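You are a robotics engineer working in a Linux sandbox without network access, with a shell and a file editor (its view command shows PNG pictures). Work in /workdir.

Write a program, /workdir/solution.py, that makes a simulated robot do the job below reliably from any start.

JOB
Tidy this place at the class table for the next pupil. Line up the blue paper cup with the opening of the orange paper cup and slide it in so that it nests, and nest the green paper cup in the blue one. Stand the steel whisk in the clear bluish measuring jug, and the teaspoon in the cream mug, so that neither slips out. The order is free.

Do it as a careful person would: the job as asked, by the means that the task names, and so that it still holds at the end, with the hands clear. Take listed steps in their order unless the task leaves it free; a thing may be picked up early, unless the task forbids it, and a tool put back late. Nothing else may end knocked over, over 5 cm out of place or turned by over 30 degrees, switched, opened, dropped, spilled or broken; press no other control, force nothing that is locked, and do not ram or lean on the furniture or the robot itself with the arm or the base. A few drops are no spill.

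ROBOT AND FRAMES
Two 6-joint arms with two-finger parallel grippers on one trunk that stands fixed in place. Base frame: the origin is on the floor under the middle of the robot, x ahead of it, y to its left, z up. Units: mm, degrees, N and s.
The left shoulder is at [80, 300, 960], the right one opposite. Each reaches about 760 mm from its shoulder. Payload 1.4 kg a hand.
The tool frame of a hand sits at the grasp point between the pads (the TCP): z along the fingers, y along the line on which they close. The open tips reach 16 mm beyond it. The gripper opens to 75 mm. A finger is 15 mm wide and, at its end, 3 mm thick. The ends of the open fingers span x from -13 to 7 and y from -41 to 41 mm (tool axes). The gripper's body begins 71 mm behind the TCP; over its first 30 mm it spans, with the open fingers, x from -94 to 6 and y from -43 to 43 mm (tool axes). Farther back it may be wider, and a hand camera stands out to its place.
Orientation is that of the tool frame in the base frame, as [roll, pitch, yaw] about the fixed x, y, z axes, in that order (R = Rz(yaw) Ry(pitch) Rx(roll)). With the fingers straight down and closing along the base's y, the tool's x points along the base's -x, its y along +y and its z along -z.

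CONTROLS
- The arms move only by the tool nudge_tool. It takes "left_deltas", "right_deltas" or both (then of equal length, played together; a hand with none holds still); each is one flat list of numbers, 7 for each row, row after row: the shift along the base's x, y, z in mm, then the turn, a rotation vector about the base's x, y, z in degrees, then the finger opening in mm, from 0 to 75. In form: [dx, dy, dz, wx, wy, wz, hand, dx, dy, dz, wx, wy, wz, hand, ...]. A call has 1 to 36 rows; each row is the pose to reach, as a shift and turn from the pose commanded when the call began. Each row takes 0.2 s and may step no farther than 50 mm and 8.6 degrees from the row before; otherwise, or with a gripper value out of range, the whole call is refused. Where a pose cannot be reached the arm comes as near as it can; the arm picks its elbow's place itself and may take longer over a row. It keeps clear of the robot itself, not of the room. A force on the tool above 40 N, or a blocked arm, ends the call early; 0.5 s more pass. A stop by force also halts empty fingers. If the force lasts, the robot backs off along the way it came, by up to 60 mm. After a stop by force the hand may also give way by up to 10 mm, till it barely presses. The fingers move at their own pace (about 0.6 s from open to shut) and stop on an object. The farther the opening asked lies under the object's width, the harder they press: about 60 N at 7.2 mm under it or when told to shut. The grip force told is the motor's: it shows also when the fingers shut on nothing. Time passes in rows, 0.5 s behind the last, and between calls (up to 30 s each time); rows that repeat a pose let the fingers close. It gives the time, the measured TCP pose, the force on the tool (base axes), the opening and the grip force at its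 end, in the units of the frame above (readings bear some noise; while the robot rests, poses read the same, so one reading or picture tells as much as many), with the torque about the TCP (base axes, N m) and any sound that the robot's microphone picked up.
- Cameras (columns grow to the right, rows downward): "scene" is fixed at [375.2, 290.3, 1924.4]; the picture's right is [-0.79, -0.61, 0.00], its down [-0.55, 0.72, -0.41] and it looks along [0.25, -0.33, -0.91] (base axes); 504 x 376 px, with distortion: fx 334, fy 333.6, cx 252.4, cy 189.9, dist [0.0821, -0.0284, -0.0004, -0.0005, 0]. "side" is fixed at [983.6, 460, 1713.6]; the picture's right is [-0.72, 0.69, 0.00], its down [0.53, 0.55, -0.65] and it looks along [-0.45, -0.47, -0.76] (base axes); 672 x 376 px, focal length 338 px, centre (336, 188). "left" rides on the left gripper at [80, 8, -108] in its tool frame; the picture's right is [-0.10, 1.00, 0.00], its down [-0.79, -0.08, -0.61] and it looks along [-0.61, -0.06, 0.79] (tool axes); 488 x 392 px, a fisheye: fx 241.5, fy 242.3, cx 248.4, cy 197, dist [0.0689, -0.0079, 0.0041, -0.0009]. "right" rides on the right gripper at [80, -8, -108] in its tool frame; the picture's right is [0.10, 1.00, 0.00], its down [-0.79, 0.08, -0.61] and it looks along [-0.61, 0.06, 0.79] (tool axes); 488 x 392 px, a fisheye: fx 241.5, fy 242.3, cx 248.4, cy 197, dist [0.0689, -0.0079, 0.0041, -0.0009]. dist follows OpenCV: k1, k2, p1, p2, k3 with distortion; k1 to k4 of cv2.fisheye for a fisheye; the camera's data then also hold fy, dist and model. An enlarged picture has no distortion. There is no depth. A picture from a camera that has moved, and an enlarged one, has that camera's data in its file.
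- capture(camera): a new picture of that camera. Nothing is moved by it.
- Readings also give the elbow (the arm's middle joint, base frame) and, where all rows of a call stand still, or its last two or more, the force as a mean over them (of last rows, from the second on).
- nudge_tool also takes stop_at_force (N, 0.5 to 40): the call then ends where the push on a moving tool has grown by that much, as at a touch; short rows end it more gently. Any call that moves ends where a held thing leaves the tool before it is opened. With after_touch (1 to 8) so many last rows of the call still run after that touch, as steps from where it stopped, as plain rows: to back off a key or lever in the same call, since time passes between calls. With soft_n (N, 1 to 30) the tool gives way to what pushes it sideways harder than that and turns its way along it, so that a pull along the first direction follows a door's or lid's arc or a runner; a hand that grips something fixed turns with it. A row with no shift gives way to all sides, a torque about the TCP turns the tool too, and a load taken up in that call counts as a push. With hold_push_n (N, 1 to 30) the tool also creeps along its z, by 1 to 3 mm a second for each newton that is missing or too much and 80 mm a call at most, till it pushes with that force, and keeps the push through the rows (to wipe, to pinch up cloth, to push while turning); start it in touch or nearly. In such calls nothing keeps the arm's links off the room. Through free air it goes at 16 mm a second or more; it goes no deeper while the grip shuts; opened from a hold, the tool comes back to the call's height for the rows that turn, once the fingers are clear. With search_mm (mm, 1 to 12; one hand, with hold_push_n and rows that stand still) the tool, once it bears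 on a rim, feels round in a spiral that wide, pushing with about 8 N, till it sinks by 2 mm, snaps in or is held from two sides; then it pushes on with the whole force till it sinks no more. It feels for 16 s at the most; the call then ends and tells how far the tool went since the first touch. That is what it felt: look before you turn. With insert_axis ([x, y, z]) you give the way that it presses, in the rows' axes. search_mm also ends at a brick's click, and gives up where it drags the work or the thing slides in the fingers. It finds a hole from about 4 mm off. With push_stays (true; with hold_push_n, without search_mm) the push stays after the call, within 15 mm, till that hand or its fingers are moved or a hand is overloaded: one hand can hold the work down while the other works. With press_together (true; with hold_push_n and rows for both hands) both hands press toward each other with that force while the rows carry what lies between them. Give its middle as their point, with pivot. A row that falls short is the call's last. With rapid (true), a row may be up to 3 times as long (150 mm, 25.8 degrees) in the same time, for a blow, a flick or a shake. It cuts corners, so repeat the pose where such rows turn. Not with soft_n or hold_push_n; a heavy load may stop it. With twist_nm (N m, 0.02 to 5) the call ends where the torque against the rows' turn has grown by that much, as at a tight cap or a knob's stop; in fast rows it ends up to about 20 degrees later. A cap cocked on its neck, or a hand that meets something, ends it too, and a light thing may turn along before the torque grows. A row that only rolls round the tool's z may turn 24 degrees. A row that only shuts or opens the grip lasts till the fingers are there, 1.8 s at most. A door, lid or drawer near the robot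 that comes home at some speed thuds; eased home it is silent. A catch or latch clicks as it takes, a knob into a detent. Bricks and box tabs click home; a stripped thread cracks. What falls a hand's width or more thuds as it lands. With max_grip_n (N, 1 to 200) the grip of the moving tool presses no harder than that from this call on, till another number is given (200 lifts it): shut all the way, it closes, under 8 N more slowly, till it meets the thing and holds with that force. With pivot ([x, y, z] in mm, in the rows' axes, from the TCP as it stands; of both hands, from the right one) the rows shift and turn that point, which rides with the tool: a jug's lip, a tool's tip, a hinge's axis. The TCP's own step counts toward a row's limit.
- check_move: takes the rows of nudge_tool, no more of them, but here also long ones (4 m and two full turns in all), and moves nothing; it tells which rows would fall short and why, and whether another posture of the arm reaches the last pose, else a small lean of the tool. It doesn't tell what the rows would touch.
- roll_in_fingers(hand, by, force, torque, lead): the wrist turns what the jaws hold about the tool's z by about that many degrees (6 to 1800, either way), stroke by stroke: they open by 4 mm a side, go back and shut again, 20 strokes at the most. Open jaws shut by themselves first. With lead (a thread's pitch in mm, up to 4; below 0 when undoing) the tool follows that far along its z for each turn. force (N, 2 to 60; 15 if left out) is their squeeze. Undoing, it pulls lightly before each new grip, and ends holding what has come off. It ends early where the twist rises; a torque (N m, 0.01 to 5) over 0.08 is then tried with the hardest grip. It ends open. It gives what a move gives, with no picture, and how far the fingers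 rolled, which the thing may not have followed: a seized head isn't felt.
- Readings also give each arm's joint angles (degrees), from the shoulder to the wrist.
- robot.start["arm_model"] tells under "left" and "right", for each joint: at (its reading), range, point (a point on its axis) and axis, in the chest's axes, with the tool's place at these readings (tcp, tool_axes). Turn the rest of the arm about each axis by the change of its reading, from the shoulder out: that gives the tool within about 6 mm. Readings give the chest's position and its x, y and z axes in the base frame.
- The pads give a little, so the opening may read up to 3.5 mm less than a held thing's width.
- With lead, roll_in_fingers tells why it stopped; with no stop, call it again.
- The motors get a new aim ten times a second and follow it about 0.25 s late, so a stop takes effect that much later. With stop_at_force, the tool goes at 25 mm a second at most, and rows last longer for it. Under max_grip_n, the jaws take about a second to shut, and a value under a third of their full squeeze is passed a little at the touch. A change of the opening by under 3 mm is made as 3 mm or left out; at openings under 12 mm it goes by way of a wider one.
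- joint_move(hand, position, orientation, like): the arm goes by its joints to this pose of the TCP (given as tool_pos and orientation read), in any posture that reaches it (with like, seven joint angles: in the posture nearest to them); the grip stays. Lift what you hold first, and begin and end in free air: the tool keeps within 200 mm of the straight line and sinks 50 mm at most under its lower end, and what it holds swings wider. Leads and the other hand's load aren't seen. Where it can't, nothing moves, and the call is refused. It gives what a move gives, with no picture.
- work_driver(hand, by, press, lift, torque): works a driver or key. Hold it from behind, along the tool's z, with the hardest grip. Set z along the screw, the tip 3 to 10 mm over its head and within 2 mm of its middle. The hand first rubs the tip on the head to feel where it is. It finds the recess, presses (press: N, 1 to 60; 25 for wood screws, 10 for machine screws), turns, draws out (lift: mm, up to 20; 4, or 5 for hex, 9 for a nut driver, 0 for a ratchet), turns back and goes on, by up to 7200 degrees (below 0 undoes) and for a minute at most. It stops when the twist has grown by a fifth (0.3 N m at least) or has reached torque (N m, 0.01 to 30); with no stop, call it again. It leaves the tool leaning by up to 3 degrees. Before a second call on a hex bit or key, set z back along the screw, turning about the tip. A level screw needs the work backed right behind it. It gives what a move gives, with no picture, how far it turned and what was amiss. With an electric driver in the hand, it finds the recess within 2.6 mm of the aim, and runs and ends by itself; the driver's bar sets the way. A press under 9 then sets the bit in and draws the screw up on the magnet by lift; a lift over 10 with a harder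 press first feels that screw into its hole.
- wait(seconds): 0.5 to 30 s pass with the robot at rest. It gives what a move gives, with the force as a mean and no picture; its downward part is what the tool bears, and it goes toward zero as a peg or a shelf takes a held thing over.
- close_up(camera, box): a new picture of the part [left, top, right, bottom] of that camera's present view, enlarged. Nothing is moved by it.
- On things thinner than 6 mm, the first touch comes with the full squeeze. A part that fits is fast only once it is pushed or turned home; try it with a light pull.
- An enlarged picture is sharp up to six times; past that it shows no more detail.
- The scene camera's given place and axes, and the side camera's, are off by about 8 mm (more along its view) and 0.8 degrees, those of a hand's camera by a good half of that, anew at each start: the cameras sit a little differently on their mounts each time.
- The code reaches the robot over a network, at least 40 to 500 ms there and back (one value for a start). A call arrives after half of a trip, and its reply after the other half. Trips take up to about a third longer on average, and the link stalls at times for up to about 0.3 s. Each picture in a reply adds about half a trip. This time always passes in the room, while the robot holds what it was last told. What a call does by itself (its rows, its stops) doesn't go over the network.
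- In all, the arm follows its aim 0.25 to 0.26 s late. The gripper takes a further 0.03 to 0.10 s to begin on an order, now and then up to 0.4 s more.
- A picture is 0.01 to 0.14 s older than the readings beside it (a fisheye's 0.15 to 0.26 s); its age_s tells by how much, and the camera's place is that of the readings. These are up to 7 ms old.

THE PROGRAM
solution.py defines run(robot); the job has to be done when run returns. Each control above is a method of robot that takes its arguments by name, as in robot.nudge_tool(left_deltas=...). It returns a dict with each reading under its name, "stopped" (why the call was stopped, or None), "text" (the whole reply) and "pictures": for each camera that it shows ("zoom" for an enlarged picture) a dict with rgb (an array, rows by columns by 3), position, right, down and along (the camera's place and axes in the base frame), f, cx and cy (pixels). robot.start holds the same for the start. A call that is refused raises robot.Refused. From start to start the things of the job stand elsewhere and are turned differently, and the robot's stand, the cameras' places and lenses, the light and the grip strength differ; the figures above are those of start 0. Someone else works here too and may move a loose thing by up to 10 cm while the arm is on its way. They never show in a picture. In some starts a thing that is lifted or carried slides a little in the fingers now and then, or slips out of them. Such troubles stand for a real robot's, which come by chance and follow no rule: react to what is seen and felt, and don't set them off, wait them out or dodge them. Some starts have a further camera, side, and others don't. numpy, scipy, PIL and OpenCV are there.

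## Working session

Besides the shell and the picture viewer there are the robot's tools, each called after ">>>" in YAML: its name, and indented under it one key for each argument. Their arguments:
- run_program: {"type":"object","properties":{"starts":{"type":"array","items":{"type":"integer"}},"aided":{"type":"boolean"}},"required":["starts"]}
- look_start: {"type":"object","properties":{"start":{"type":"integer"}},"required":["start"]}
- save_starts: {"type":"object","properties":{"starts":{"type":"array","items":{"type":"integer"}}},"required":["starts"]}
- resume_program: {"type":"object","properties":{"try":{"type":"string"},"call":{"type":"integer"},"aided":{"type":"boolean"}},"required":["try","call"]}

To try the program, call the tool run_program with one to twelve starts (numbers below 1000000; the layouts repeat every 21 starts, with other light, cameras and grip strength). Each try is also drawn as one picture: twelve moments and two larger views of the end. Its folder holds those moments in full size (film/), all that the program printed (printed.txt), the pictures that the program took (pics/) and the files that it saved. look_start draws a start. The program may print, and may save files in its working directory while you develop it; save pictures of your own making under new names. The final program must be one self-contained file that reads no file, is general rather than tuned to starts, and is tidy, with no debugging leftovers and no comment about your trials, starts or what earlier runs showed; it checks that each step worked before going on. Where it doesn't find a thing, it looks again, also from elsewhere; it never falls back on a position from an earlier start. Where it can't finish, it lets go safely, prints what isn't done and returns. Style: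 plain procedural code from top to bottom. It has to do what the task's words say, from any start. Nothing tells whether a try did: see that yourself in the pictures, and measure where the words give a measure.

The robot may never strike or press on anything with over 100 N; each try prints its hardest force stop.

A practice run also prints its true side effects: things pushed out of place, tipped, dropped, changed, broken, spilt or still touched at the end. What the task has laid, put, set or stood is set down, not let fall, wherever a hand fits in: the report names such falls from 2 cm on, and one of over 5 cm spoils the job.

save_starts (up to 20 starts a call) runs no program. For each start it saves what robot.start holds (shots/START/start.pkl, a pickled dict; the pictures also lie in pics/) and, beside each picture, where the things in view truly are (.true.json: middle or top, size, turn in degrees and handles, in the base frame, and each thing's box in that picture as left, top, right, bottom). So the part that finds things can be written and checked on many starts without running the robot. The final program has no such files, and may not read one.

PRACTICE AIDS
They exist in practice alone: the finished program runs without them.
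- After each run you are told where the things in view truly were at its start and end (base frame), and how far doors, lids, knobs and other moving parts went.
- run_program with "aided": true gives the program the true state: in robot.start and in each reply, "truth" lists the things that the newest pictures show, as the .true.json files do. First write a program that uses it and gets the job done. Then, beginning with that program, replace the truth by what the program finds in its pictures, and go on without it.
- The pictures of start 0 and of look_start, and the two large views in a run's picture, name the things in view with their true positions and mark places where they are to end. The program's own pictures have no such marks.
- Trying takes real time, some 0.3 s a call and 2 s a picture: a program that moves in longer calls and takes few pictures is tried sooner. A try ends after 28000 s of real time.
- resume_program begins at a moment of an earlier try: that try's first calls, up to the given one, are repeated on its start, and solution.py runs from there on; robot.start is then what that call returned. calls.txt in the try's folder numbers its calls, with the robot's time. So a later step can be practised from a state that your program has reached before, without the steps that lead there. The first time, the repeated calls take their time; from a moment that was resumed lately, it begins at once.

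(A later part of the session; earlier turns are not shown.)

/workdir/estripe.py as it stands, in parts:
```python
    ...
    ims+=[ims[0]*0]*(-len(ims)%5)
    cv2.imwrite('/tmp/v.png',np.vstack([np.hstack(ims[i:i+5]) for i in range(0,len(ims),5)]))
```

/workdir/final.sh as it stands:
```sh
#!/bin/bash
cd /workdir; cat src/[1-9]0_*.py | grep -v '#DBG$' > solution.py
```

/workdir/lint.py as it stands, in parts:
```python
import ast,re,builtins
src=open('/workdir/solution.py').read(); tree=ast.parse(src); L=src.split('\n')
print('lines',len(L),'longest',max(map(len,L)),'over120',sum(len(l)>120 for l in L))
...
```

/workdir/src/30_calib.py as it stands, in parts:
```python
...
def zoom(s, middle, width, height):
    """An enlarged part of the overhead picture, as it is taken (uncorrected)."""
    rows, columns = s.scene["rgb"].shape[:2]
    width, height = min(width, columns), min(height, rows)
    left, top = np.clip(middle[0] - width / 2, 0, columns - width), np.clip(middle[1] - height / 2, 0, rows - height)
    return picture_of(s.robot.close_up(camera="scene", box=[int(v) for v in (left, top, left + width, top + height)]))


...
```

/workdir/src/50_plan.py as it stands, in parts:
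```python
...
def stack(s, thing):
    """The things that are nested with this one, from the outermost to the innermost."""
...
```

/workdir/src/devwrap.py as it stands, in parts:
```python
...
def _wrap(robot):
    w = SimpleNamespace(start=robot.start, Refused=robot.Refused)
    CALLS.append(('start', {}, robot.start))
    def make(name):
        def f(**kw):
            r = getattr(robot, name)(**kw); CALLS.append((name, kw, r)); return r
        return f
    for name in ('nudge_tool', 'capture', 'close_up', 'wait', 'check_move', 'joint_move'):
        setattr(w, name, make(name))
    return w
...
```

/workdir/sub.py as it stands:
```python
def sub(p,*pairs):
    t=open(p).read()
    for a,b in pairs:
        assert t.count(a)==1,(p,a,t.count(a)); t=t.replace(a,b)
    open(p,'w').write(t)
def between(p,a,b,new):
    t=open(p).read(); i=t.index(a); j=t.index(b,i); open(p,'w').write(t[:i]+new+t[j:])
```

```bash
cd /workdir && sed -n '/^def strip_height/,/^def colour_lead/p;/^def parts_from_vessel/,/^def put_in/p;/^GRIP_FORCE/,/^def travel/p;/^def twist_about/,/^def passable/p' solution.py; cat src/30_calib.py | grep -v '#DBG$'
```

```text
def strip_height(s, cup, camera):
    """How much of a nested cup's colour shows above the rim of the cup under it; 0 if that is out of view."""
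    rgb, inside, slope = wall_view(cup, camera, np.arange(54, 84, 0.25))
    heights = (nearest_colours(rgb) == colour_of(s, cup))[inside.all(1)].sum(1) / 4
    return np.percentile(heights, 75) - 2.3 * slope if len(heights) else 0.0


def colour_lead(s, vessel, shares):
def twist_about(thing, angle):
    """The change of pose that turns a standing thing in its place."""
    return compose((thing.position, turn(UP * angle)), (-thing.position, np.eye(3)))


def choose_twist(s, arm, cup, angles):
    """The best grasp of a standing cup with which this arm can turn it by one of these angles, and that angle."""
    others, best, limit = obstacles(s, cup), (None, 0), 9.0
    for plan, angle in product(grasps(s, cup, others, by_rim=True), angles):
        turned = plan.arm is arm and plan.cost < limit and moved_plan(plan, cup, twist_about(cup, angle), others)
        if turned and plan.cost + turned.cost < limit:
            best, limit = (plan, angle), plan.cost + turned.cost
    return best


def passable(arm, a, b, things, margin):
GRIP_FORCE = {"cup": 15, "whisk": 45, "teaspoon": 35}
# After a missed grip of the teaspoon, the soft arm is sent this much lower, till the fingertips rest on the table.
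PRESS = 8.0
# A nested cup that shows more of its colour than this has jammed short of its seat; a small turn frees it.
SEATED, TWIST = 13.3, 18.0
# A lifted cup that shows more of its colour than this is no longer stuck to the one under it.
PARTED = 18.5


def travel(s, arm, goal):
def parts_from_vessel(s, arm, cup):
    """Hold a lifted cup still till the one that clings to it has slid off; tells whether it has."""
    for _ in range(6):
        s.reading = s.robot.wait(seconds=4)
        cameras = look(s, arm, cup)
        if strip_height(s, cup, cameras[0]) > PARTED:
            return True
    return False


def turn_in_place(s, arm, cup):
    """Lift a nested cup a little, turn it and lower it again; tells whether there was a way."""
    plan, angle = choose_twist(s, arm, cup, (-TWIST, TWIST))
    if plan and pick(s, cup, plan, lift=15):
        way = [(0, 28), (angle / 2, 28), (angle, 28), (angle, 10)] if parts_from_vessel(s, arm, cup) else [(0, 0)]
        poses = [raised(compose(twist_about(cup.inside, spin), plan.poses[-1]), UP * height) for spin, height in way]
        follow(s, arm, [joints_for(arm, pose) for pose in poses], 8)
    return plan is not None


def seat(s, arm, cup):
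    """Let a cup slide into the one under it; a cup that is to bear another must go all the way home."""
    for twists_left in (2, 1, 0):
        if still_holding(s, arm):
            let_go(s, arm, UP * 35)
        cameras = look(s, arm, cup, cup.bound_for)
        bears = any(s.things[target] is cup for _, target in STEPS)
        jammed = seen_nested(s, cup, cameras) and strip_height(s, cup, cameras[0]) > SEATED
        if not (bears and jammed and twists_left and turn_in_place(s, arm, cup)):
            return


def put_in(s, arm, vessel):


# ---------------------------------------------------------------- calibration

SCENE_SPREAD = np.array([0.5, 0.5, 0.3, 5, 5, 10])
# The corner of an open fingertip that stands out in the hand camera's picture (tool axes).
FINGERTIPS = np.array([[6.5, -39.2, 16.3], [6.5, 39.2, 16.3]])
# Views of the table for the left hand (x, y, z, azimuth, pitch, roll); the right mirrors them.
CALIBRATION_VIEWS = [
    (440, 170, 1080, -20, 65, 0), (480, 230, 1075, -10, 60, 80), (660, 160, 1075, -5, 28, 85),
    (610, 130, 1070, -15, 42, 0), (470, 0, 1075, -25, 45, -80), (400, 60, 1075, -65, 50, -15)]
PARKED = np.array([-62.0, -12, 82, 72, 90, 0])


def scene_camera(s, picture):
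    return shifted(picture, s.scene_error)


def zoom(s, middle, width, height):
    """An enlarged part of the overhead picture, as it is taken (uncorrected)."""
    rows, columns = s.scene["rgb"].shape[:2]
    width, height = min(width, columns), min(height, rows)
    left, top = np.clip(middle[0] - width / 2, 0, columns - width), np.clip(middle[1] - height / 2, 0, rows - height)
    return picture_of(s.robot.close_up(camera="scene", box=[int(v) for v in (left, top, left + width, top + height)]))


def photograph_table(s):
    """Overlapping overhead pictures of the work area, at about a pixel per millimetre."""
    rows, columns = s.scene["rgb"].shape[:2]
    pixels = project(s.scene, level_grid((AREA[0] + 80, AREA[1] - 80, AREA[2] + 120, AREA[3] - 120), TABLE, 25))
    pixels = pixels[(pixels > 0).all(-1) & (pixels < [columns, rows]).all(-1)]
    size = np.array([columns, rows]) * s.scene["f"] / (s.scene["position"][2] - TABLE + 100)
    low, high = pixels.min(0), pixels.max(0)
    counts = np.maximum(np.ceil((high - low - 0.1 * size) / (0.9 * size)), 1).astype(int)
    middles = [np.linspace(a + w / 2, b - w / 2, n) for a, b, w, n in zip(low, high, size, counts)]
    return [zoom(s, middle, *size) for middle in product(*middles)
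            if (np.abs(pixels - middle) < 0.42 * size).all(-1).sum() > 8]


def mosaic(cameras, points):
    """The pictures laid over these points, with their exposures evened out, and what is covered."""
    total, weight = np.zeros(points.shape, np.float32), np.zeros(points.shape[:2], np.float32)
    for camera in cameras:
        colour, inside = sample(camera, points, camera["rgb"])
        colour, shared = colour.astype(np.float32) + 1, inside & (weight > 0)
        if shared.sum() > 500:
            colour *= np.median(total[shared] / weight[shared][:, None] / colour[shared], 0)
        share = np.minimum(cv2.distanceTransform(inside.astype(np.uint8), cv2.DIST_L2, 3), 30)
        total += colour * share[..., None]
        weight += share
    return total / np.maximum(weight, 1e-6)[..., None], weight > 0


def mat_pixels(rgb):
    return (paleness(rgb) < 0.56) & (rgb[..., 0] > 70) & (rgb[..., 1] < 0.56 * rgb[..., 0])


def map_table(s):
    """A top view of the mats' print, against which the hand cameras find their places."""
    rgb, covered = mosaic([scene_camera(s, tile) for tile in s.tiles], level_grid(AREA, TABLE))
    mats = cv2.morphologyEx((mat_pixels(rgb) & covered).astype(np.uint8), cv2.MORPH_OPEN, disc(3))
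    usable = cv2.dilate(cv2.morphologyEx(mats, cv2.MORPH_CLOSE, disc(7)), disc(5)) & covered
    wide = cv2.morphologyEx(cv2.morphologyEx(mats, cv2.MORPH_CLOSE, disc(7)), cv2.MORPH_OPEN, np.ones((70, 70)))
    rows = np.flatnonzero(wide.sum(1) > 100)
    top = np.zeros_like(mats)
    top[max(rows[0] - 60, 0):rows[-1]] = 1
    s.table = SimpleNamespace(print=blur(np.minimum(paleness(rgb), 0.75), 0.8), usable=usable.astype(np.uint8), top=top,
                              front=AREA[0] + rows[0], camera=scene_camera(s, s.scene), error=s.scene_error.copy())


def contrast(image, mask, sigma):
    """The image's detail at one scale, evened out to the same strength everywhere."""
    mask = mask.astype(np.float32)

    def mean(values, width):
        return blur(values * mask, width) / (blur(mask, width) + 1e-3)

    detail = mean(image, sigma) - mean(image, 2.5 * sigma)
    return detail / np.sqrt(mean(detail * detail, 5 * sigma) + 0.008 ** 2) * mask


def lit_pixels(picture):
    return cv2.erode((picture["rgb"].max(-1) > 60).astype(np.uint8), disc(2))


def seen_sharply(camera, points):
    """Table points that are near enough, and not seen at too flat an angle."""
    return ((points - camera["position"]) ** 2).sum(-1) < 1200 * (camera["position"][2] - TABLE)


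def rough_places(s, camera, pivot, wide):
    """The likeliest errors of a hand camera's place, by sliding its top view over the table map."""
    step, border = 2, 30 if wide else 10
    grid = level_grid(AREA, TABLE, step)[border:-border, border:-border]
    table = contrast(cv2.resize(s.table.print, None, fx=1 / step, fy=1 / step, interpolation=cv2.INTER_AREA),
                     s.table.usable[::step, ::step], 1.2)
    image = np.dstack([np.minimum(paleness(camera["rgb"]), 0.75), lit_pixels(camera)]).astype(np.float32)
    sideways, found = unit(cross(UP, pivot - s.arms["left"].base * [1, np.sign(pivot[1]) or 1, 1])), []
    ranges = (np.arange(-10, 11, 2.5), (-2.5, 0, 2.5), (-16, 0, 16)) if wide else ((-1.5, 0, 1.5), [0], [0])
    for tilt, twist, lift in product(*ranges):
        rotation = sideways * tilt + UP * twist
        lever = camera["position"] - pivot
        error = np.r_[rotation, turn(rotation) @ lever - lever + UP * lift]
        view, inside = sample(shifted(camera, error), grid, image)
        mask = inside & (view[..., 1] > 0.9) & seen_sharply(camera, grid)
        scores = cv2.matchTemplate(table, contrast(view[..., 0], mask, 1.2), cv2.TM_CCORR)
        _, score, _, (column, row) = cv2.minMaxLoc(scores)
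        found.append((score, error + np.array([0, 0, 0, row - border, column - border, 0]) * step))
    return [error for _, error in sorted(found, key=lambda f: -f[0])[:3 if wide else 1]]


def match_patches(s, camera, lines, sigma):
    """Pair patches of a hand picture with the table map: pixels, table points and their weights."""
    points = on_level(camera["position"], lines @ camera["axes"].T, TABLE)
    u, v = (points[..., 1] - AREA[2]).astype(np.float32), (points[..., 0] - AREA[0]).astype(np.float32)
    mask = cv2.remap(s.table.usable, u, v, cv2.INTER_NEAREST) & lit_pixels(camera) & seen_sharply(camera, points)
    expected = contrast(cv2.remap(s.table.print, u, v, cv2.INTER_LINEAR), mask, sigma)
    seen = contrast(np.minimum(paleness(camera["rgb"]), 0.75), mask, sigma)
    core = cv2.erode(mask, disc(1))
    slope_v, slope_u = np.gradient((expected + seen) / 2) * core

    def cells(values):
        return cv2.blur(values.astype(np.float32), (21, 21))[8::16, 8::16]

    alike = cells(expected * seen) / np.sqrt(cells(expected ** 2) * cells(seen ** 2) + 1e-3)
    keep = (alike > (0.6 if sigma < 1.2 else 0.25)) & (cells(core) > 0.4)
    slopes = (slope_u, slope_v)
    tensor = np.stack([np.stack([cells(a * b)[keep] for a in slopes], -1) for b in slopes], -1)
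    pull = np.stack([cells(a * (expected - seen))[keep] for a in slopes], -1)
    size = np.trace(tensor, axis1=1, axis2=2)[:, None, None] + 1e-9
    tensor, pull = tensor / size + 0.01 * np.eye(2), pull / size[:, 0]
    pixels = pixel_grid(camera)[8::16, 8::16][keep] + np.linalg.solve(tensor, pull[..., None])[..., 0]
    return pixels, points[8::16, 8::16][keep], np.linalg.cholesky(tensor) * alike[keep][:, None, None] ** 2


def patch_misfit(camera, pixels, points, weights):
    return np.einsum("ni,nij->nj", project(camera, points) - pixels, weights)


def better_error(camera, error, patches, sigma):
    """The error of the camera's place, near the given one, that suits these patches best."""
    def misfit(guess):
        return np.r_[patch_misfit(shifted(camera, guess), *patches).ravel(), (guess - error) / [3, 3, 3, 10, 10, 10]]

    return least_squares(misfit, error, loss="soft_l1", f_scale=0.3 * sigma, max_nfev=8).x


def register(s, arm, picture, wide):
    """Match a hand picture to the table map; gives the patches that agree, or None."""
    camera = true_camera(arm, picture)
    lines = sight_lines(dict(camera, axes=np.eye(3)), pixel_grid(camera))
    pivot, best = camera["position"] - camera["axes"] @ arm.lens[1].T @ arm.lens[0], None
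    for error in rough_places(s, camera, pivot, wide):
        for sigma in (3, 3, 2, 2, 2, 1.3, 1.3, 0.9, 0.9):
            patches = match_patches(s, shifted(camera, error), lines, sigma)
            if len(patches[0]) < 10:
                break
            error = better_error(camera, error, patches, sigma)
        else:
            agree = np.linalg.norm(patch_misfit(shifted(camera, error), *patches), axis=1) < 0.5
            if agree.sum() >= 40 and (best is None or agree.sum() > len(best[0])):
                best = [part[agree] for part in patches]
    if best is None:
        return None
    lines = (best[1] - s.table.camera["position"]) @ s.table.camera["axes"]
    return SimpleNamespace(arm=arm, picture=picture, pixels=best[0], scene_lines=lines, weights=best[2])


def find_fingertips(arm, pictures):
    """Pixels of the open fingertips: the tops of the two wedges that never show the mat's colour."""
    rgb = np.array([blur(picture["rgb"].astype(np.float32), 0.6) for picture in pictures])
    redness = (rgb[..., 0] - rgb[..., 2]).max(0)
    tips = []
    for u, v in project(camera_on(arm, (np.zeros(3), np.eye(3)), pictures[0]), FINGERTIPS).astype(int):
        window = redness[v - 22:v + 36, u - 24:u + 25]
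        _, labels = cv2.connectedComponents((window < 0.5 * np.percentile(window, 70)).astype(np.uint8))
        finger = np.bincount(labels[-1], minlength=2)[1:].argmax() + 1
        rows, columns = np.nonzero(labels == finger)
        if len(rows) < 40 or rows.min() == 0 or (rows < rows.min() + 4).sum() > 30:
            return None
        top = rows < rows.min() + 2
        tips.append([u - 24 + columns[top].mean(), v - 22 + rows.min() - 0.5])
    return np.array(tips)


def view_misfit(s, view):
    scene = scene_camera(s, s.scene)
    points = on_level(scene["position"], view.scene_lines @ scene["axes"].T, TABLE)
    return patch_misfit(true_camera(view.arm, view.picture), view.pixels, points, view.weights)


def adjust(s):
    """Fit the errors of the overhead camera and of both arms to all registered views."""
    spread = np.r_[SCENE_SPREAD, ARM_SPREAD, ARM_SPREAD]

    def misfit(values):
        s.scene_error, s.arms["left"].error, s.arms["right"].error = np.split(values * spread, [6, 24])
        parts = [values] + [view_misfit(s, view).ravel() / 1.5 for view in s.views]
        for arm in s.arms.values():
            if arm.tips is not None:
                camera = camera_on(arm, (np.zeros(3), np.eye(3)), s.first[arm.hand])
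                parts.append((project(camera, FINGERTIPS) - arm.tips).ravel() / 0.7)
        return np.concatenate(parts)

    start = np.r_[s.scene_error, s.arms["left"].error, s.arms["right"].error] / spread
    misfit(least_squares(misfit, start, method="lm", max_nfev=400).x)


def parked(arm):
    return PARKED + arm.error[:6]


def raise_hand(s, arm):
    """Lift a hand straight up, tipping it no more than its reach needs, and swing it aside."""
    position, axes = pose_now(s, arm)
    sideways, path = unit(cross(position - arm.base, UP)), []
    for lift in range(20, 201, 20):
        tipped = [joints_for(arm, (position + UP * lift, turn(sideways * tip) @ axes)) for tip in range(60)]
        path += [q for q in tipped if joint_room(arm, q) > 4][:1]
    follow(s, arm, path + [parked(arm)])


def calibrate(s, arm):
    """Look at the mats from several postures and fit the arm's errors; tells whether it worked."""
    pictures = []
    for x, y, z, azimuth, pitch, roll in CALIBRATION_VIEWS:
        q = joints_for(arm, (np.array([x, y * arm.side, z]), aim(azimuth * arm.side, pitch, roll * arm.side)))
        q = np.clip(q, arm.limits[:, 0] + 3, arm.limits[:, 1] - 10)
        follow(s, arm, [q])
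        pictures.append(hand_picture(s, arm))
        known = sum(view.arm is arm for view in s.views)
        view = register(s, arm, pictures[-1], wide=known < 1) or register(s, arm, pictures[-1], wide=True)
        if view:
            s.views.append(view)
            adjust(s)
    arm.tips = find_fingertips(arm, pictures)
    adjust(s)
    s.glimpses += [true_camera(arm, picture) for picture in pictures]
    follow(s, arm, [parked(arm)])
    return sum(view.arm is arm for view in s.views) >= 3


def hand_picture(s, arm):
    s.reading = s.robot.wait(seconds=0.5)
    return picture_of(s.robot.capture(camera=arm.hand))


def begin(robot):
    start = robot.start
    return SimpleNamespace(
        robot=robot, reading=start, scene=with_axes(start["pictures"]["scene"]), scene_error=np.zeros(6),
        first={hand: with_axes(start["pictures"][hand]) for hand in HANDS},
        arms={hand: describe_arm(start, hand) for hand in HANDS}, views=[], glimpses=[], clutter=[],
        things={name: make_thing(name.split()[-1], np.zeros(3), np.eye(3)) for name in NAMES})
```

```bash
cd /workdir && python - <<'EOF'
from sub import *
sub('src/60_tasks.py', ('(angle, 28), (angle, 10)]', '(angle, 28), (angle, 14)]'))
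import glob,os,time,collections
g=collections.defaultdict(list)
for d in sorted(glob.glob('runs/0*')):
    if os.path.exists(d+'/solution.py'):
        g[d[5:8]].append((os.path.getmtime(d+'/solution.py'),max(os.path.getmtime(f) for f in glob.glob(d+'/*')+[d]),os.path.getctime(d+'/film.png') if os.path.exists(d+'/film.png') else 0))
f=lambda t:time.strftime('%H:%M',time.gmtime(t))
for k,v in g.items():
    if len(v)>1: print(k,len(v),' '.join(f"{f(a)}-{f(max(b,c))}" for a,b,c in v))
EOF
./final.sh; python lint.py; python -c "
import importlib.util as u; s=u.spec_from_file_location('s','solution.py'); m=u.module_from_spec(s); s.loader.exec_module(m); print('ok')"; grep -c -E 'DBG|log\(|V\[' solution.py; grep -n -E 'DBG|[^.]log\(|V\[|show\(|status\(' solution.py
```

```text
005 2 02:31-02:35 02:31-02:36
006 8 02:55-03:20 02:54-03:22 02:55-03:22 02:55-03:22 02:54-03:20 02:55-03:21 02:54-03:21 02:54-03:21
017 2 05:49-06:31 05:49-06:34
020 6 07:00-08:06 07:02-08:05 07:00-08:13 07:00-08:14 07:00-08:13 07:02-08:14
021 6 08:32-10:19 08:31-10:19 08:32-09:36 08:31-09:37 08:31-09:37 08:31-09:36
024 4 10:43-13:17 10:42-13:16 10:42-13:18 10:42-13:18
030 4 13:27-13:58 13:27-13:57 13:27-13:50 13:27-14:03
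038 5 16:09-16:40 16:11-16:52 16:10-16:55 16:10-16:40 16:10-16:42
041 5 17:51-18:18 17:51-18:20 17:51-18:20 17:51-18:14 17:52-19:15
051 3 20:13-20:48 20:13-20:45 20:13-20:40
lines 1818 longest 120 over120 0
unused top []
look_at_load unused [] undefined ['play'] shadows []
ok
4
```

>>> run_program:
  starts: [315,316,317,318,319,320,321,322,323,324,325,326]

```text
start 315: the program ran to its end; ended at 459 s after 308 calls; force stops 0; side effects: none; picture: runs/052_start315/film.png
truly, at the start (base frame, mm): paper cup middle [519.0, 199.0, 902.0], turned -97.0 degrees; paper cup middle [650.0, 98.0, 902.0], turned 20.0 degrees; paper cup middle [732.0, 290.0, 902.0], turned -148.0 degrees; whisk middle [435.0, -214.0, 877.0], turned 48.0 degrees; measuring jug middle [692.0, -283.0, 924.0], turned 127.0 degrees; teaspoon middle [417.0, 49.0, 857.0], turned -71.0 degrees; mug middle [738.0, -74.0, 899.0], turned 31.0 degrees; lidded tub middle [660.0, 540.0, 884.0], turned -164.0 degrees; lidded tub lid middle [660.0, 540.0, 916.0], turned -164.0 degrees; baking mat middle [650.0, 553.0, 851.0], its own corners [[400.0, 898.0, 851.0], [400.0, 208.0, 851.0], [900.0, 208.0, 851.0], [900.0, 898.0, 851.0]], 100% lying open; baking mat middle [655.0, -155.0, 851.0], its own corners [[405.0, 185.0, 851.0], [405.0, -495.0, 851.0], [905.0, -495.0, 851.0], [905.0, 185.0, 851.0]], 100% lying open; sealed glove box middle [470.0, -330.0, 512.0], turned -85.0 degrees
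truly, at the end (base frame, mm): paper cup middle [648.0, 105.0, 935.0], turned -123.0 degrees; paper cup middle [648.0, 105.0, 901.0], turned 21.0 degrees; paper cup middle [647.0, 105.0, 969.0], turned -160.0 degrees; whisk middle [693.0, -262.0, 980.0], turned -83.0 degrees; measuring jug middle [692.0, -283.0, 924.0], turned 127.0 degrees; teaspoon middle [751.0, -82.0, 926.0], turned -167.0 degrees; mug middle [738.0, -75.0, 899.0], turned 31.0 degrees
Done: the cups are nested, the teaspoon stands in the mug and the whisk in the jug.

start 316: the program ran to its end; ended at 419 s after 273 calls; force stops 0; side effects: none; picture: runs/052_start316/film.png
truly, at the start (base frame, mm): paper cup middle [549.0, 99.0, 902.0], turned -180.0 degrees; paper cup middle [652.0, 0.0, 902.0], turned 175.0 degrees; paper cup middle [700.0, 150.0, 902.0], turned 180.0 degrees; whisk middle [550.0, -270.0, 877.0], turned -89.0 degrees; measuring jug middle [705.0, -301.0, 924.0], turned -179.0 degrees; teaspoon middle [551.0, -81.0, 858.0], turned -180.0 degrees; mug middle [702.0, -130.0, 899.0], turned 180.0 degrees; baking mat middle [705.0, -255.0, 851.0], its own corners [[455.0, 85.0, 851.0], [455.0, -595.0, 851.0], [955.0, -595.0, 851.0], [955.0, 85.0, 851.0]], 100% lying open; baking mat middle [700.0, 453.0, 851.0], its own corners [[450.0, 798.0, 851.0], [450.0, 108.0, 851.0], [950.0, 108.0, 851.0], [950.0, 798.0, 851.0]], 100% lying open; lidded tub middle [710.0, 440.0, 884.0], turned -164.0 degrees; lidded tub lid middle [710.0, 440.0, 916.0], turned -164.0 degrees; sealed glove box middle [520.0, -430.0, 512.0], turned -85.0 degrees
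truly, at the end (base frame, mm): paper cup middle [651.0, -1.0, 934.0], turned -156.0 degrees; paper cup middle [651.0, -1.0, 900.0], turned 175.0 degrees; paper cup middle [651.0, 0.0, 968.0], turned 130.0 degrees; whisk middle [712.0, -265.0, 979.0], turned -84.0 degrees; measuring jug middle [706.0, -300.0, 924.0], turned -179.0 degrees; teaspoon middle [743.0, -129.0, 923.0], turned -178.0 degrees; mug middle [702.0, -130.0, 899.0], turned 180.0 degrees
Done: the cups are nested, the teaspoon stands in the mug and the whisk in the jug.

start 317: the program ran to its end; ended at 393 s after 272 calls; force stops 0; side effects: none; picture: runs/052_start317/film.png
truly, at the start (base frame, mm): paper cup middle [430.0, 211.0, 902.0], turned -174.0 degrees; paper cup middle [712.0, 145.0, 902.0], turned 153.0 degrees; paper cup middle [609.0, 290.0, 902.0], turned 110.0 degrees; whisk middle [526.0, -254.0, 877.0], turned 85.0 degrees; measuring jug middle [702.0, -199.0, 924.0], turned -144.0 degrees; teaspoon middle [463.0, -5.0, 858.0], turned 33.0 degrees; mug middle [742.0, -26.0, 899.0], turned -95.0 degrees; baking mat middle [655.0, -155.0, 851.0], its own corners [[405.0, 185.0, 851.0], [405.0, -495.0, 851.0], [905.0, -495.0, 851.0], [905.0, 185.0, 851.0]], 100% lying open; baking mat middle [650.0, 553.0, 851.0], its own corners [[400.0, 898.0, 851.0], [400.0, 208.0, 851.0], [900.0, 208.0, 851.0], [900.0, 898.0, 851.0]], 100% lying open; lidded tub middle [660.0, 540.0, 884.0], turned -164.0 degrees; lidded tub lid middle [660.0, 540.0, 916.0], turned -164.0 degrees
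truly, at the end (base frame, mm): paper cup middle [719.0, 151.0, 934.0], turned 180.0 degrees; paper cup middle [719.0, 151.0, 900.0], turned 149.0 degrees; paper cup middle [718.0, 151.0, 968.0], turned 104.0 degrees; whisk middle [685.0, -166.0, 977.0], turned -40.0 degrees; measuring jug middle [702.0, -199.0, 924.0], turned -143.0 degrees; teaspoon middle [721.0, -3.0, 922.0], turned -16.0 degrees; mug middle [742.0, -26.0, 899.0], turned -95.0 degrees
Done: the cups are nested, the teaspoon stands in the mug and the whisk in the jug.

start 318: the program ran to its end; ended at 479 s after 271 calls; force stops 0; side effects: none; picture: runs/052_start318/film.png
truly, at the start (base frame, mm): paper cup middle [398.0, 211.0, 902.0], turned -50.0 degrees; paper cup middle [641.0, 99.0, 902.0], turned -110.0 degrees; paper cup middle [776.0, 288.0, 902.0], turned -167.0 degrees; whisk middle [483.0, -260.0, 877.0], turned 75.0 degrees; measuring jug middle [696.0, -294.0, 924.0], turned 102.0 degrees; teaspoon middle [432.0, 59.0, 858.0], turned 137.0 degrees; mug middle [612.0, -29.0, 899.0], turned -16.0 degrees; lidded tub middle [660.0, 540.0, 884.0], turned -164.0 degrees; lidded tub lid middle [660.0, 540.0, 916.0], turned -164.0 degrees; baking mat middle [650.0, 553.0, 851.0], its own corners [[400.0, 898.0, 851.0], [400.0, 208.0, 851.0], [900.0, 208.0, 851.0], [900.0, 898.0, 851.0]], 100% lying open; baking mat middle [655.0, -155.0, 851.0], its own corners [[405.0, 185.0, 851.0], [405.0, -495.0, 851.0], [905.0, -495.0, 851.0], [905.0, 185.0, 851.0]], 100% lying open
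truly, at the end (base frame, mm): paper cup middle [642.0, 101.0, 934.0], turned -73.0 degrees; paper cup middle [642.0, 101.0, 900.0], turned -108.0 degrees; paper cup middle [642.0, 101.0, 968.0], turned -175.0 degrees; whisk middle [666.0, -330.0, 977.0], turned 41.0 degrees; measuring jug middle [696.0, -294.0, 924.0], turned 101.0 degrees; teaspoon middle [609.0, -39.0, 921.0], turned 140.0 degrees; mug middle [612.0, -29.0, 899.0], turned -16.0 degrees
Done: the cups are nested, the teaspoon stands in the mug and the whisk in the jug.

start 319: the program ran to its end; ended at 533 s after 324 calls; force stops 0; side effects: none; picture: runs/052_start319/film.png
truly, at the start (base frame, mm): paper cup middle [549.0, 49.0, 902.0], turned -180.0 degrees; paper cup middle [652.0, -50.0, 902.0], turned 175.0 degrees; paper cup middle [700.0, 100.0, 902.0], turned 180.0 degrees; whisk middle [550.0, -320.0, 877.0], turned -89.0 degrees; measuring jug middle [705.0, -351.0, 924.0], turned -179.0 degrees; teaspoon middle [551.0, -131.0, 858.0], turned -180.0 degrees; mug middle [702.0, -180.0, 899.0], turned 180.0 degrees; baking mat middle [705.0, -305.0, 851.0], its own corners [[455.0, 35.0, 851.0], [455.0, -645.0, 851.0], [955.0, -645.0, 851.0], [955.0, 35.0, 851.0]], 100% lying open; baking mat middle [700.0, 403.0, 851.0], its own corners [[450.0, 748.0, 851.0], [450.0, 58.0, 851.0], [950.0, 58.0, 851.0], [950.0, 748.0, 851.0]], 100% lying open; lidded tub middle [710.0, 390.0, 884.0], turned -164.0 degrees; lidded tub lid middle [710.0, 390.0, 916.0], turned -164.0 degrees; sealed glove box middle [520.0, -480.0, 512.0], turned -85.0 degrees
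truly, at the end (base frame, mm): paper cup middle [651.0, -52.0, 934.0], turned -150.0 degrees; paper cup middle [651.0, -53.0, 900.0], turned 173.0 degrees; paper cup middle [651.0, -52.0, 968.0], turned 2.0 degrees; whisk middle [712.0, -315.0, 979.0], turned -83.0 degrees; measuring jug middle [707.0, -350.0, 924.0], turned -178.0 degrees; teaspoon middle [740.0, -181.0, 921.0], turned -178.0 degrees; mug middle [702.0, -180.0, 899.0], turned 179.0 degrees
Done: the cups are nested, the teaspoon stands in the mug and the whisk in the jug.

start 320: the program ran to its end; ended at 456 s after 292 calls; force stops 0; side effects: none; picture: runs/052_start320/film.png
truly, at the start (base frame, mm): paper cup middle [446.0, -2.0, 902.0], turned 2.0 degrees; paper cup middle [568.0, 43.0, 902.0], turned 47.0 degrees; paper cup middle [609.0, 193.0, 902.0], turned 167.0 degrees; whisk middle [361.0, -291.0, 877.0], turned -71.0 degrees; measuring jug middle [730.0, -321.0, 924.0], turned 51.0 degrees; teaspoon middle [362.0, -102.0, 858.0], turned 174.0 degrees; mug middle [737.0, -127.0, 899.0], turned -141.0 degrees; lidded tub middle [610.0, 440.0, 884.0], turned -164.0 degrees; baking mat middle [600.0, 453.0, 851.0], its own corners [[350.0, 798.0, 851.0], [350.0, 108.0, 851.0], [850.0, 108.0, 851.0], [850.0, 798.0, 851.0]], 100% lying open; lidded tub lid middle [610.0, 440.0, 916.0], turned -164.0 degrees; baking mat middle [605.0, -255.0, 851.0], its own corners [[355.0, 85.0, 851.0], [355.0, -595.0, 851.0], [855.0, -595.0, 851.0], [855.0, 85.0, 851.0]], 100% lying open; sealed glove box middle [420.0, -430.0, 512.0], turned -85.0 degrees
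truly, at the end (base frame, mm): paper cup middle [557.0, 40.0, 935.0], turned -24.0 degrees; paper cup middle [557.0, 40.0, 901.0], turned 47.0 degrees; paper cup middle [557.0, 40.0, 969.0], turned 156.0 degrees; whisk middle [715.0, -368.0, 978.0], turned 84.0 degrees; measuring jug middle [731.0, -321.0, 924.0], turned 51.0 degrees; teaspoon middle [771.0, -128.0, 923.0], turned 150.0 degrees; mug middle [737.0, -127.0, 899.0], turned -141.0 degrees
Done: the cups are nested, the teaspoon stands in the mug and the whisk in the jug.

start 321: the program ran to its end; ended at 465 s after 297 calls; force stops 0; side effects: none; picture: runs/052_start321/film.png
truly, at the start (base frame, mm): paper cup middle [549.0, 149.0, 902.0], turned -180.0 degrees; paper cup middle [652.0, 50.0, 902.0], turned 175.0 degrees; paper cup middle [700.0, 200.0, 902.0], turned 180.0 degrees; whisk middle [550.0, -220.0, 877.0], turned -89.0 degrees; measuring jug middle [705.0, -251.0, 924.0], turned -179.0 degrees; teaspoon middle [551.0, -31.0, 858.0], turned -180.0 degrees; mug middle [702.0, -80.0, 899.0], turned 180.0 degrees; baking mat middle [705.0, -205.0, 851.0], its own corners [[455.0, 135.0, 851.0], [455.0, -545.0, 851.0], [955.0, -545.0, 851.0], [955.0, 135.0, 851.0]], 100% lying open; lidded tub middle [710.0, 490.0, 884.0], turned -164.0 degrees; baking mat middle [700.0, 503.0, 851.0], its own corners [[450.0, 848.0, 851.0], [450.0, 158.0, 851.0], [950.0, 158.0, 851.0], [950.0, 848.0, 851.0]], 100% lying open; lidded tub lid middle [710.0, 490.0, 916.0], turned -164.0 degrees; sealed glove box middle [520.0, -380.0, 512.0], turned -85.0 degrees
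truly, at the end (base frame, mm): paper cup middle [650.0, 52.0, 934.0], turned 136.0 degrees; paper cup middle [650.0, 52.0, 900.0], turned 179.0 degrees; paper cup middle [650.0, 52.0, 968.0], turned 180.0 degrees; whisk middle [714.0, -292.0, 977.0], turned 87.0 degrees; measuring jug middle [707.0, -252.0, 924.0], turned 177.0 degrees; teaspoon middle [746.0, -80.0, 925.0], turned -179.0 degrees; mug middle [702.0, -80.0, 899.0], turned 180.0 degrees
Done: the cups are nested, the teaspoon stands in the mug and the whisk in the jug.

start 322: the program ran to its end; ended at 554 s after 330 calls; force stops 0; side effects: none; picture: runs/052_start322/film.png
truly, at the start (base frame, mm): paper cup middle [549.0, 149.0, 902.0], turned -180.0 degrees; paper cup middle [652.0, 50.0, 902.0], turned 175.0 degrees; paper cup middle [700.0, 200.0, 902.0], turned 180.0 degrees; whisk middle [550.0, -220.0, 877.0], turned -89.0 degrees; measuring jug middle [705.0, -251.0, 924.0], turned -179.0 degrees; teaspoon middle [551.0, -31.0, 858.0], turned -180.0 degrees; mug middle [702.0, -80.0, 899.0], turned 180.0 degrees; baking mat middle [705.0, -205.0, 851.0], its own corners [[455.0, 135.0, 851.0], [455.0, -545.0, 851.0], [955.0, -545.0, 851.0], [955.0, 135.0, 851.0]], 100% lying open; lidded tub middle [710.0, 490.0, 884.0], turned -164.0 degrees; baking mat middle [700.0, 503.0, 851.0], its own corners [[450.0, 848.0, 851.0], [450.0, 158.0, 851.0], [950.0, 158.0, 851.0], [950.0, 848.0, 851.0]], 100% lying open; lidded tub lid middle [710.0, 490.0, 916.0], turned -164.0 degrees; sealed glove box middle [520.0, -380.0, 512.0], turned -85.0 degrees
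truly, at the end (base frame, mm): paper cup middle [650.0, 52.0, 935.0], turned 142.0 degrees; paper cup middle [650.0, 52.0, 902.0], turned 173.0 degrees; paper cup middle [650.0, 52.0, 969.0], turned 148.0 degrees; whisk middle [715.0, -287.0, 978.0], turned 84.0 degrees; measuring jug middle [706.0, -250.0, 924.0], turned -180.0 degrees; teaspoon middle [743.0, -80.0, 923.0], turned 179.0 degrees; mug middle [702.0, -80.0, 899.0], turned 180.0 degrees
Done: the cups are nested, the teaspoon stands in the mug and the whisk in the jug.

start 323: the program ran to its end; ended at 533 s after 295 calls; force stops 0; side effects: none; picture: runs/052_start323/film.png
truly, at the start (base frame, mm): paper cup middle [442.0, 292.0, 901.0], turned 178.0 degrees; paper cup middle [684.0, 149.0, 902.0], turned 0.0 degrees; paper cup middle [648.0, 346.0, 902.0], turned 77.0 degrees; whisk middle [468.0, -193.0, 877.0], turned -98.0 degrees; measuring jug middle [788.0, -177.0, 924.0], turned 51.0 degrees; teaspoon middle [506.0, 43.0, 858.0], turned 137.0 degrees; mug middle [741.0, 23.0, 899.0], turned 156.0 degrees; lidded tub middle [710.0, 590.0, 884.0], turned -164.0 degrees; lidded tub lid middle [710.0, 590.0, 916.0], turned -164.0 degrees; baking mat middle [705.0, -105.0, 851.0], its own corners [[455.0, 235.0, 851.0], [455.0, -445.0, 851.0], [955.0, -445.0, 851.0], [955.0, 235.0, 851.0]], 100% lying open; baking mat middle [700.0, 603.0, 851.0], its own corners [[450.0, 948.0, 851.0], [450.0, 258.0, 851.0], [950.0, 258.0, 851.0], [950.0, 948.0, 851.0]], 100% lying open; sealed glove box middle [520.0, -280.0, 512.0], turned -85.0 degrees
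truly, at the end (base frame, mm): paper cup middle [684.0, 148.0, 934.0], turned 151.0 degrees; paper cup middle [684.0, 148.0, 900.0], turned 1.0 degrees; paper cup middle [684.0, 148.0, 968.0], turned 41.0 degrees; whisk middle [745.0, -168.0, 978.0], turned -39.0 degrees; measuring jug middle [787.0, -177.0, 924.0], turned 51.0 degrees; teaspoon middle [740.0, 0.0, 922.0], turned 38.0 degrees; mug middle [741.0, 23.0, 899.0], turned 154.0 degrees
Done: the cups are nested, the teaspoon stands in the mug and the whisk in the jug.

start 324: the program ran to its end; ended at 435 s after 280 calls; force stops 0; side effects: none; picture: runs/052_start324/film.png
truly, at the start (base frame, mm): paper cup middle [397.0, 231.0, 901.0], turned -85.0 degrees; paper cup middle [622.0, 102.0, 902.0], turned 65.0 degrees; paper cup middle [740.0, 249.0, 902.0], turned 9.0 degrees; whisk middle [422.0, -147.0, 877.0], turned -55.0 degrees; measuring jug middle [701.0, -197.0, 924.0], turned 99.0 degrees; teaspoon middle [458.0, 107.0, 858.0], turned -160.0 degrees; mug middle [668.0, -28.0, 899.0], turned 165.0 degrees; lidded tub middle [660.0, 540.0, 884.0], turned -164.0 degrees; lidded tub lid middle [660.0, 540.0, 916.0], turned -164.0 degrees; baking mat middle [650.0, 553.0, 851.0], its own corners [[400.0, 898.0, 851.0], [400.0, 208.0, 851.0], [900.0, 208.0, 851.0], [900.0, 898.0, 851.0]], 100% lying open; baking mat middle [655.0, -155.0, 851.0], its own corners [[405.0, 185.0, 851.0], [405.0, -495.0, 851.0], [905.0, -495.0, 851.0], [905.0, 185.0, 851.0]], 100% lying open
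truly, at the end (base frame, mm): paper cup middle [623.0, 110.0, 935.0], turned -108.0 degrees; paper cup middle [624.0, 110.0, 901.0], turned 72.0 degrees; paper cup middle [623.0, 109.0, 969.0], turned 8.0 degrees; whisk middle [674.0, -190.0, 978.0], turned -39.0 degrees; measuring jug middle [701.0, -197.0, 924.0], turned 99.0 degrees; teaspoon middle [699.0, -47.0, 923.0], turned 135.0 degrees; mug middle [665.0, -26.0, 899.0], turned 165.0 degrees
Done: the cups are nested, the teaspoon stands in the mug and the whisk in the jug.

start 325: the program ran to its end; ended at 440 s after 299 calls; force stops 0; side effects: none; picture: runs/052_start325/film.png
truly, at the start (base frame, mm): paper cup middle [449.0, 149.0, 902.0], turned -180.0 degrees; paper cup middle [552.0, 50.0, 902.0], turned 175.0 degrees; paper cup middle [600.0, 200.0, 902.0], turned 180.0 degrees; whisk middle [450.0, -220.0, 877.0], turned -89.0 degrees; measuring jug middle [605.0, -251.0, 924.0], turned -179.0 degrees; teaspoon middle [451.0, -31.0, 858.0], turned -180.0 degrees; mug middle [602.0, -80.0, 899.0], turned 180.0 degrees; baking mat middle [605.0, -205.0, 851.0], its own corners [[355.0, 135.0, 851.0], [355.0, -545.0, 851.0], [855.0, -545.0, 851.0], [855.0, 135.0, 851.0]], 100% lying open; lidded tub middle [610.0, 490.0, 884.0], turned -164.0 degrees; lidded tub lid middle [610.0, 490.0, 916.0], turned -164.0 degrees; baking mat middle [600.0, 503.0, 851.0], its own corners [[350.0, 848.0, 851.0], [350.0, 158.0, 851.0], [850.0, 158.0, 851.0], [850.0, 848.0, 851.0]], 100% lying open
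truly, at the end (base frame, mm): paper cup middle [558.0, 47.0, 934.0], turned 143.0 degrees; paper cup middle [558.0, 47.0, 900.0], turned 178.0 degrees; paper cup middle [558.0, 47.0, 971.0], turned 158.0 degrees; whisk middle [616.0, -287.0, 978.0], turned 84.0 degrees; measuring jug middle [607.0, -251.0, 924.0], turned 178.0 degrees; teaspoon middle [635.0, -63.0, 923.0], turned -139.0 degrees; mug middle [602.0, -80.0, 899.0], turned 180.0 degrees
Done: the cups are nested, the teaspoon stands in the mug and the whisk in the jug.

start 326: the program ran to its end; ended at 402 s after 248 calls; force stops 0; side effects: none; picture: runs/052_start326/film.png
truly, at the start (base frame, mm): paper cup middle [549.0, 199.0, 902.0], turned -180.0 degrees; paper cup middle [652.0, 100.0, 902.0], turned 175.0 degrees; paper cup middle [700.0, 250.0, 902.0], turned 180.0 degrees; whisk middle [550.0, -170.0, 877.0], turned -89.0 degrees; measuring jug middle [705.0, -201.0, 924.0], turned -179.0 degrees; teaspoon middle [551.0, 19.0, 858.0], turned -180.0 degrees; mug middle [702.0, -30.0, 899.0], turned 180.0 degrees; baking mat middle [705.0, -155.0, 851.0], its own corners [[455.0, 185.0, 851.0], [455.0, -495.0, 851.0], [955.0, -495.0, 851.0], [955.0, 185.0, 851.0]], 100% lying open; sealed glove box middle [520.0, -330.0, 512.0], turned -85.0 degrees; lidded tub middle [710.0, 540.0, 884.0], turned -164.0 degrees; lidded tub lid middle [710.0, 540.0, 916.0], turned -164.0 degrees; baking mat middle [700.0, 553.0, 851.0], its own corners [[450.0, 898.0, 851.0], [450.0, 208.0, 851.0], [950.0, 208.0, 851.0], [950.0, 898.0, 851.0]], 100% lying open
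truly, at the end (base frame, mm): paper cup middle [653.0, 98.0, 934.0], turned 165.0 degrees; paper cup middle [653.0, 98.0, 900.0], turned 172.0 degrees; paper cup middle [654.0, 98.0, 968.0], turned 166.0 degrees; whisk middle [715.0, -238.0, 976.0], turned 81.0 degrees; measuring jug middle [706.0, -199.0, 924.0], turned -179.0 degrees; teaspoon middle [749.0, -25.0, 927.0], turned -153.0 degrees; mug middle [702.0, -30.0, 899.0], turned 179.0 degrees
Done: the cups are nested, the teaspoon stands in the mug and the whisk in the jug.
```

```bash
cd /workdir; cp solution.py final_052.py; ls runs/052_start315 runs/052_start315/film; head -5 runs/052_start315/calls.txt | cut -c1-200; sed -n '100,104p' runs/052_start315/calls.txt | cut -c1-250; python -c "
import cv2; print(cv2.imread('runs/052_start315/film.png').shape)"
```

```text
runs/052_start315:
calls.txt
film
film.png
pics
printed.txt
solution.py

runs/052_start315/film:
00_0s.png
01_20s.png
02_46s.png
03_67s.png
04_111s.png
05_131s.png
06_169s.png
07_223s.png
08_267s.png
09_314s.png
10_399s.png
11_459s.png
1 3.9 s nudge_tool
2 7.7 s nudge_tool
3 7.8 s close_up
4 7.9 s close_up
5 7.9 s close_up
100 158.5 s close_up
101 163.4 s wait
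102 164.4 s wait
103 164.5 s capture
104 164.6 s close_up
(1000, 1280, 3)
```

View /workdir/runs/052_start322/film.png

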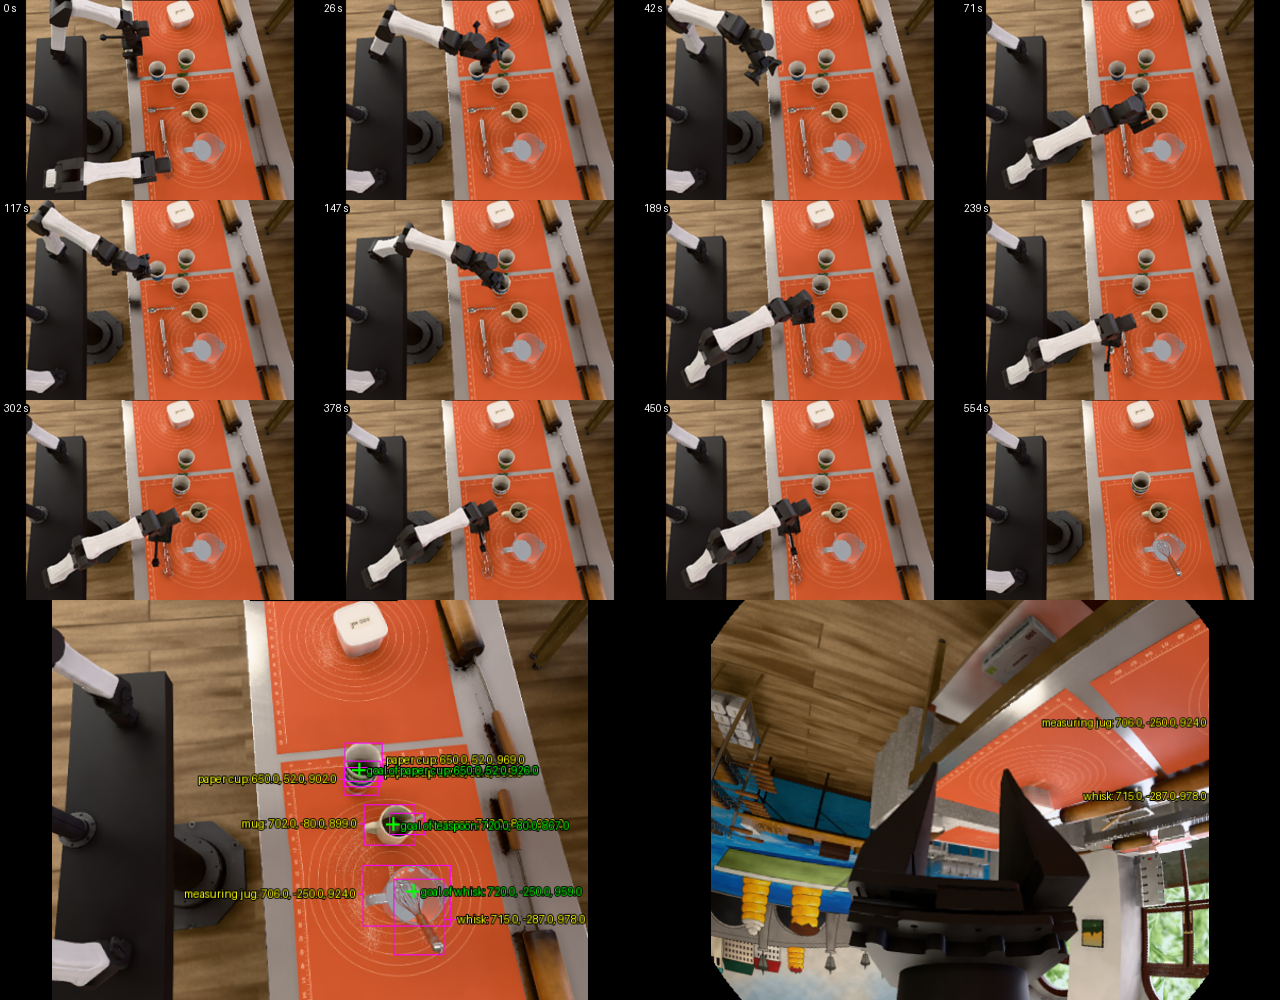

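```bash
cd /workdir && cat > endview.py <<'EOF'
import cv2,numpy as np,glob,sys,json,itertools
ims=[]
for d in sorted(glob.glob(f'runs/{sys.argv[1]}_*')):
    calls=[l.split() for l in open(d+'/calls.txt')]
    sur=[]; 
    for k,g in itertools.groupby(calls,key=lambda c:c[3]):
        g=list(g)
        if k=='close_up' and len(g)>=4: sur.append((int(g[0][0]),len(g)))
    caps=[int(c[0]) for c in calls if c[3]=='capture']
    print(d[-3:],'looks per round',[sum(a[0]<c<b[0] for c in caps) for a,b in zip(sur,sur[1:])][1:],'joint_move',sum(c[3]=='joint_move' for c in calls))
    z=sorted(glob.glob(d+'/pics/*zoom.png'))[-sur[-1][1]:]
    x,y=np.meshgrid(np.arange(520,860,1.0),np.arange(-440,230,1.0)); P=np.stack([x,y[::-1],x*0+950],-1)
    tot=np.zeros(P.shape,np.float32); w=np.zeros(x.shape,np.float32)
    for f in z:
        c=json.load(open(f[:-3]+'json')); im=cv2.imread(f)
        L=(P-c['position'])@np.array([c['right'],c['down'],c['along']]).T
        u=(c['cx']+c['f']*L[...,0]/L[...,2]).astype(np.float32); v=(c['cy']+c['f']*L[...,1]/L[...,2]).astype(np.float32)
        m=np.clip(np.minimum(np.minimum(u,im.shape[1]-1-u),np.minimum(v,im.shape[0]-1-v)),0,20)
        tot+=cv2.remap(im,u,v,cv2.INTER_LINEAR)*m[...,None]; w+=m
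    im=cv2.resize((tot/np.maximum(w,1e-6)[...,None]).astype(np.uint8),None,fx=0.8,fy=0.8,interpolation=cv2.INTER_AREA)
    cv2.putText(im,d[-3:],(3,20),0,0.7,(255,255,255),2); ims.append(im)
ims+=[ims[0]*0]*(-len(ims)%6)
cv2.imwrite('/tmp/v.png',np.vstack([np.hstack(ims[i:i+6]) for i in range(0,len(ims),6)]))
EOF
python endview.py 052
```

```text
315 looks per round [12, 3, 5, 3, 6, 6] joint_move 0
316 looks per round [6, 3, 5, 5, 7] joint_move 0
317 looks per round [12, 6, 5, 6] joint_move 0
318 looks per round [12, 5, 5, 6] joint_move 0
319 looks per round [7, 3, 5, 5, 3, 6] joint_move 1
320 looks per round [6, 3, 3, 6, 5, 6] joint_move 0
321 looks per round [12, 3, 5, 5, 6] joint_move 0
322 looks per round [6, 3, 5, 4, 0, 3, 5, 6] joint_move 1
323 looks per round [6, 3, 5, 3, 5, 3, 6] joint_move 2
324 looks per round [12, 6, 6, 6] joint_move 0
325 looks per round [12, 3, 5, 5, 6] joint_move 0
326 looks per round [7, 3, 5, 5, 6] joint_move 0
```

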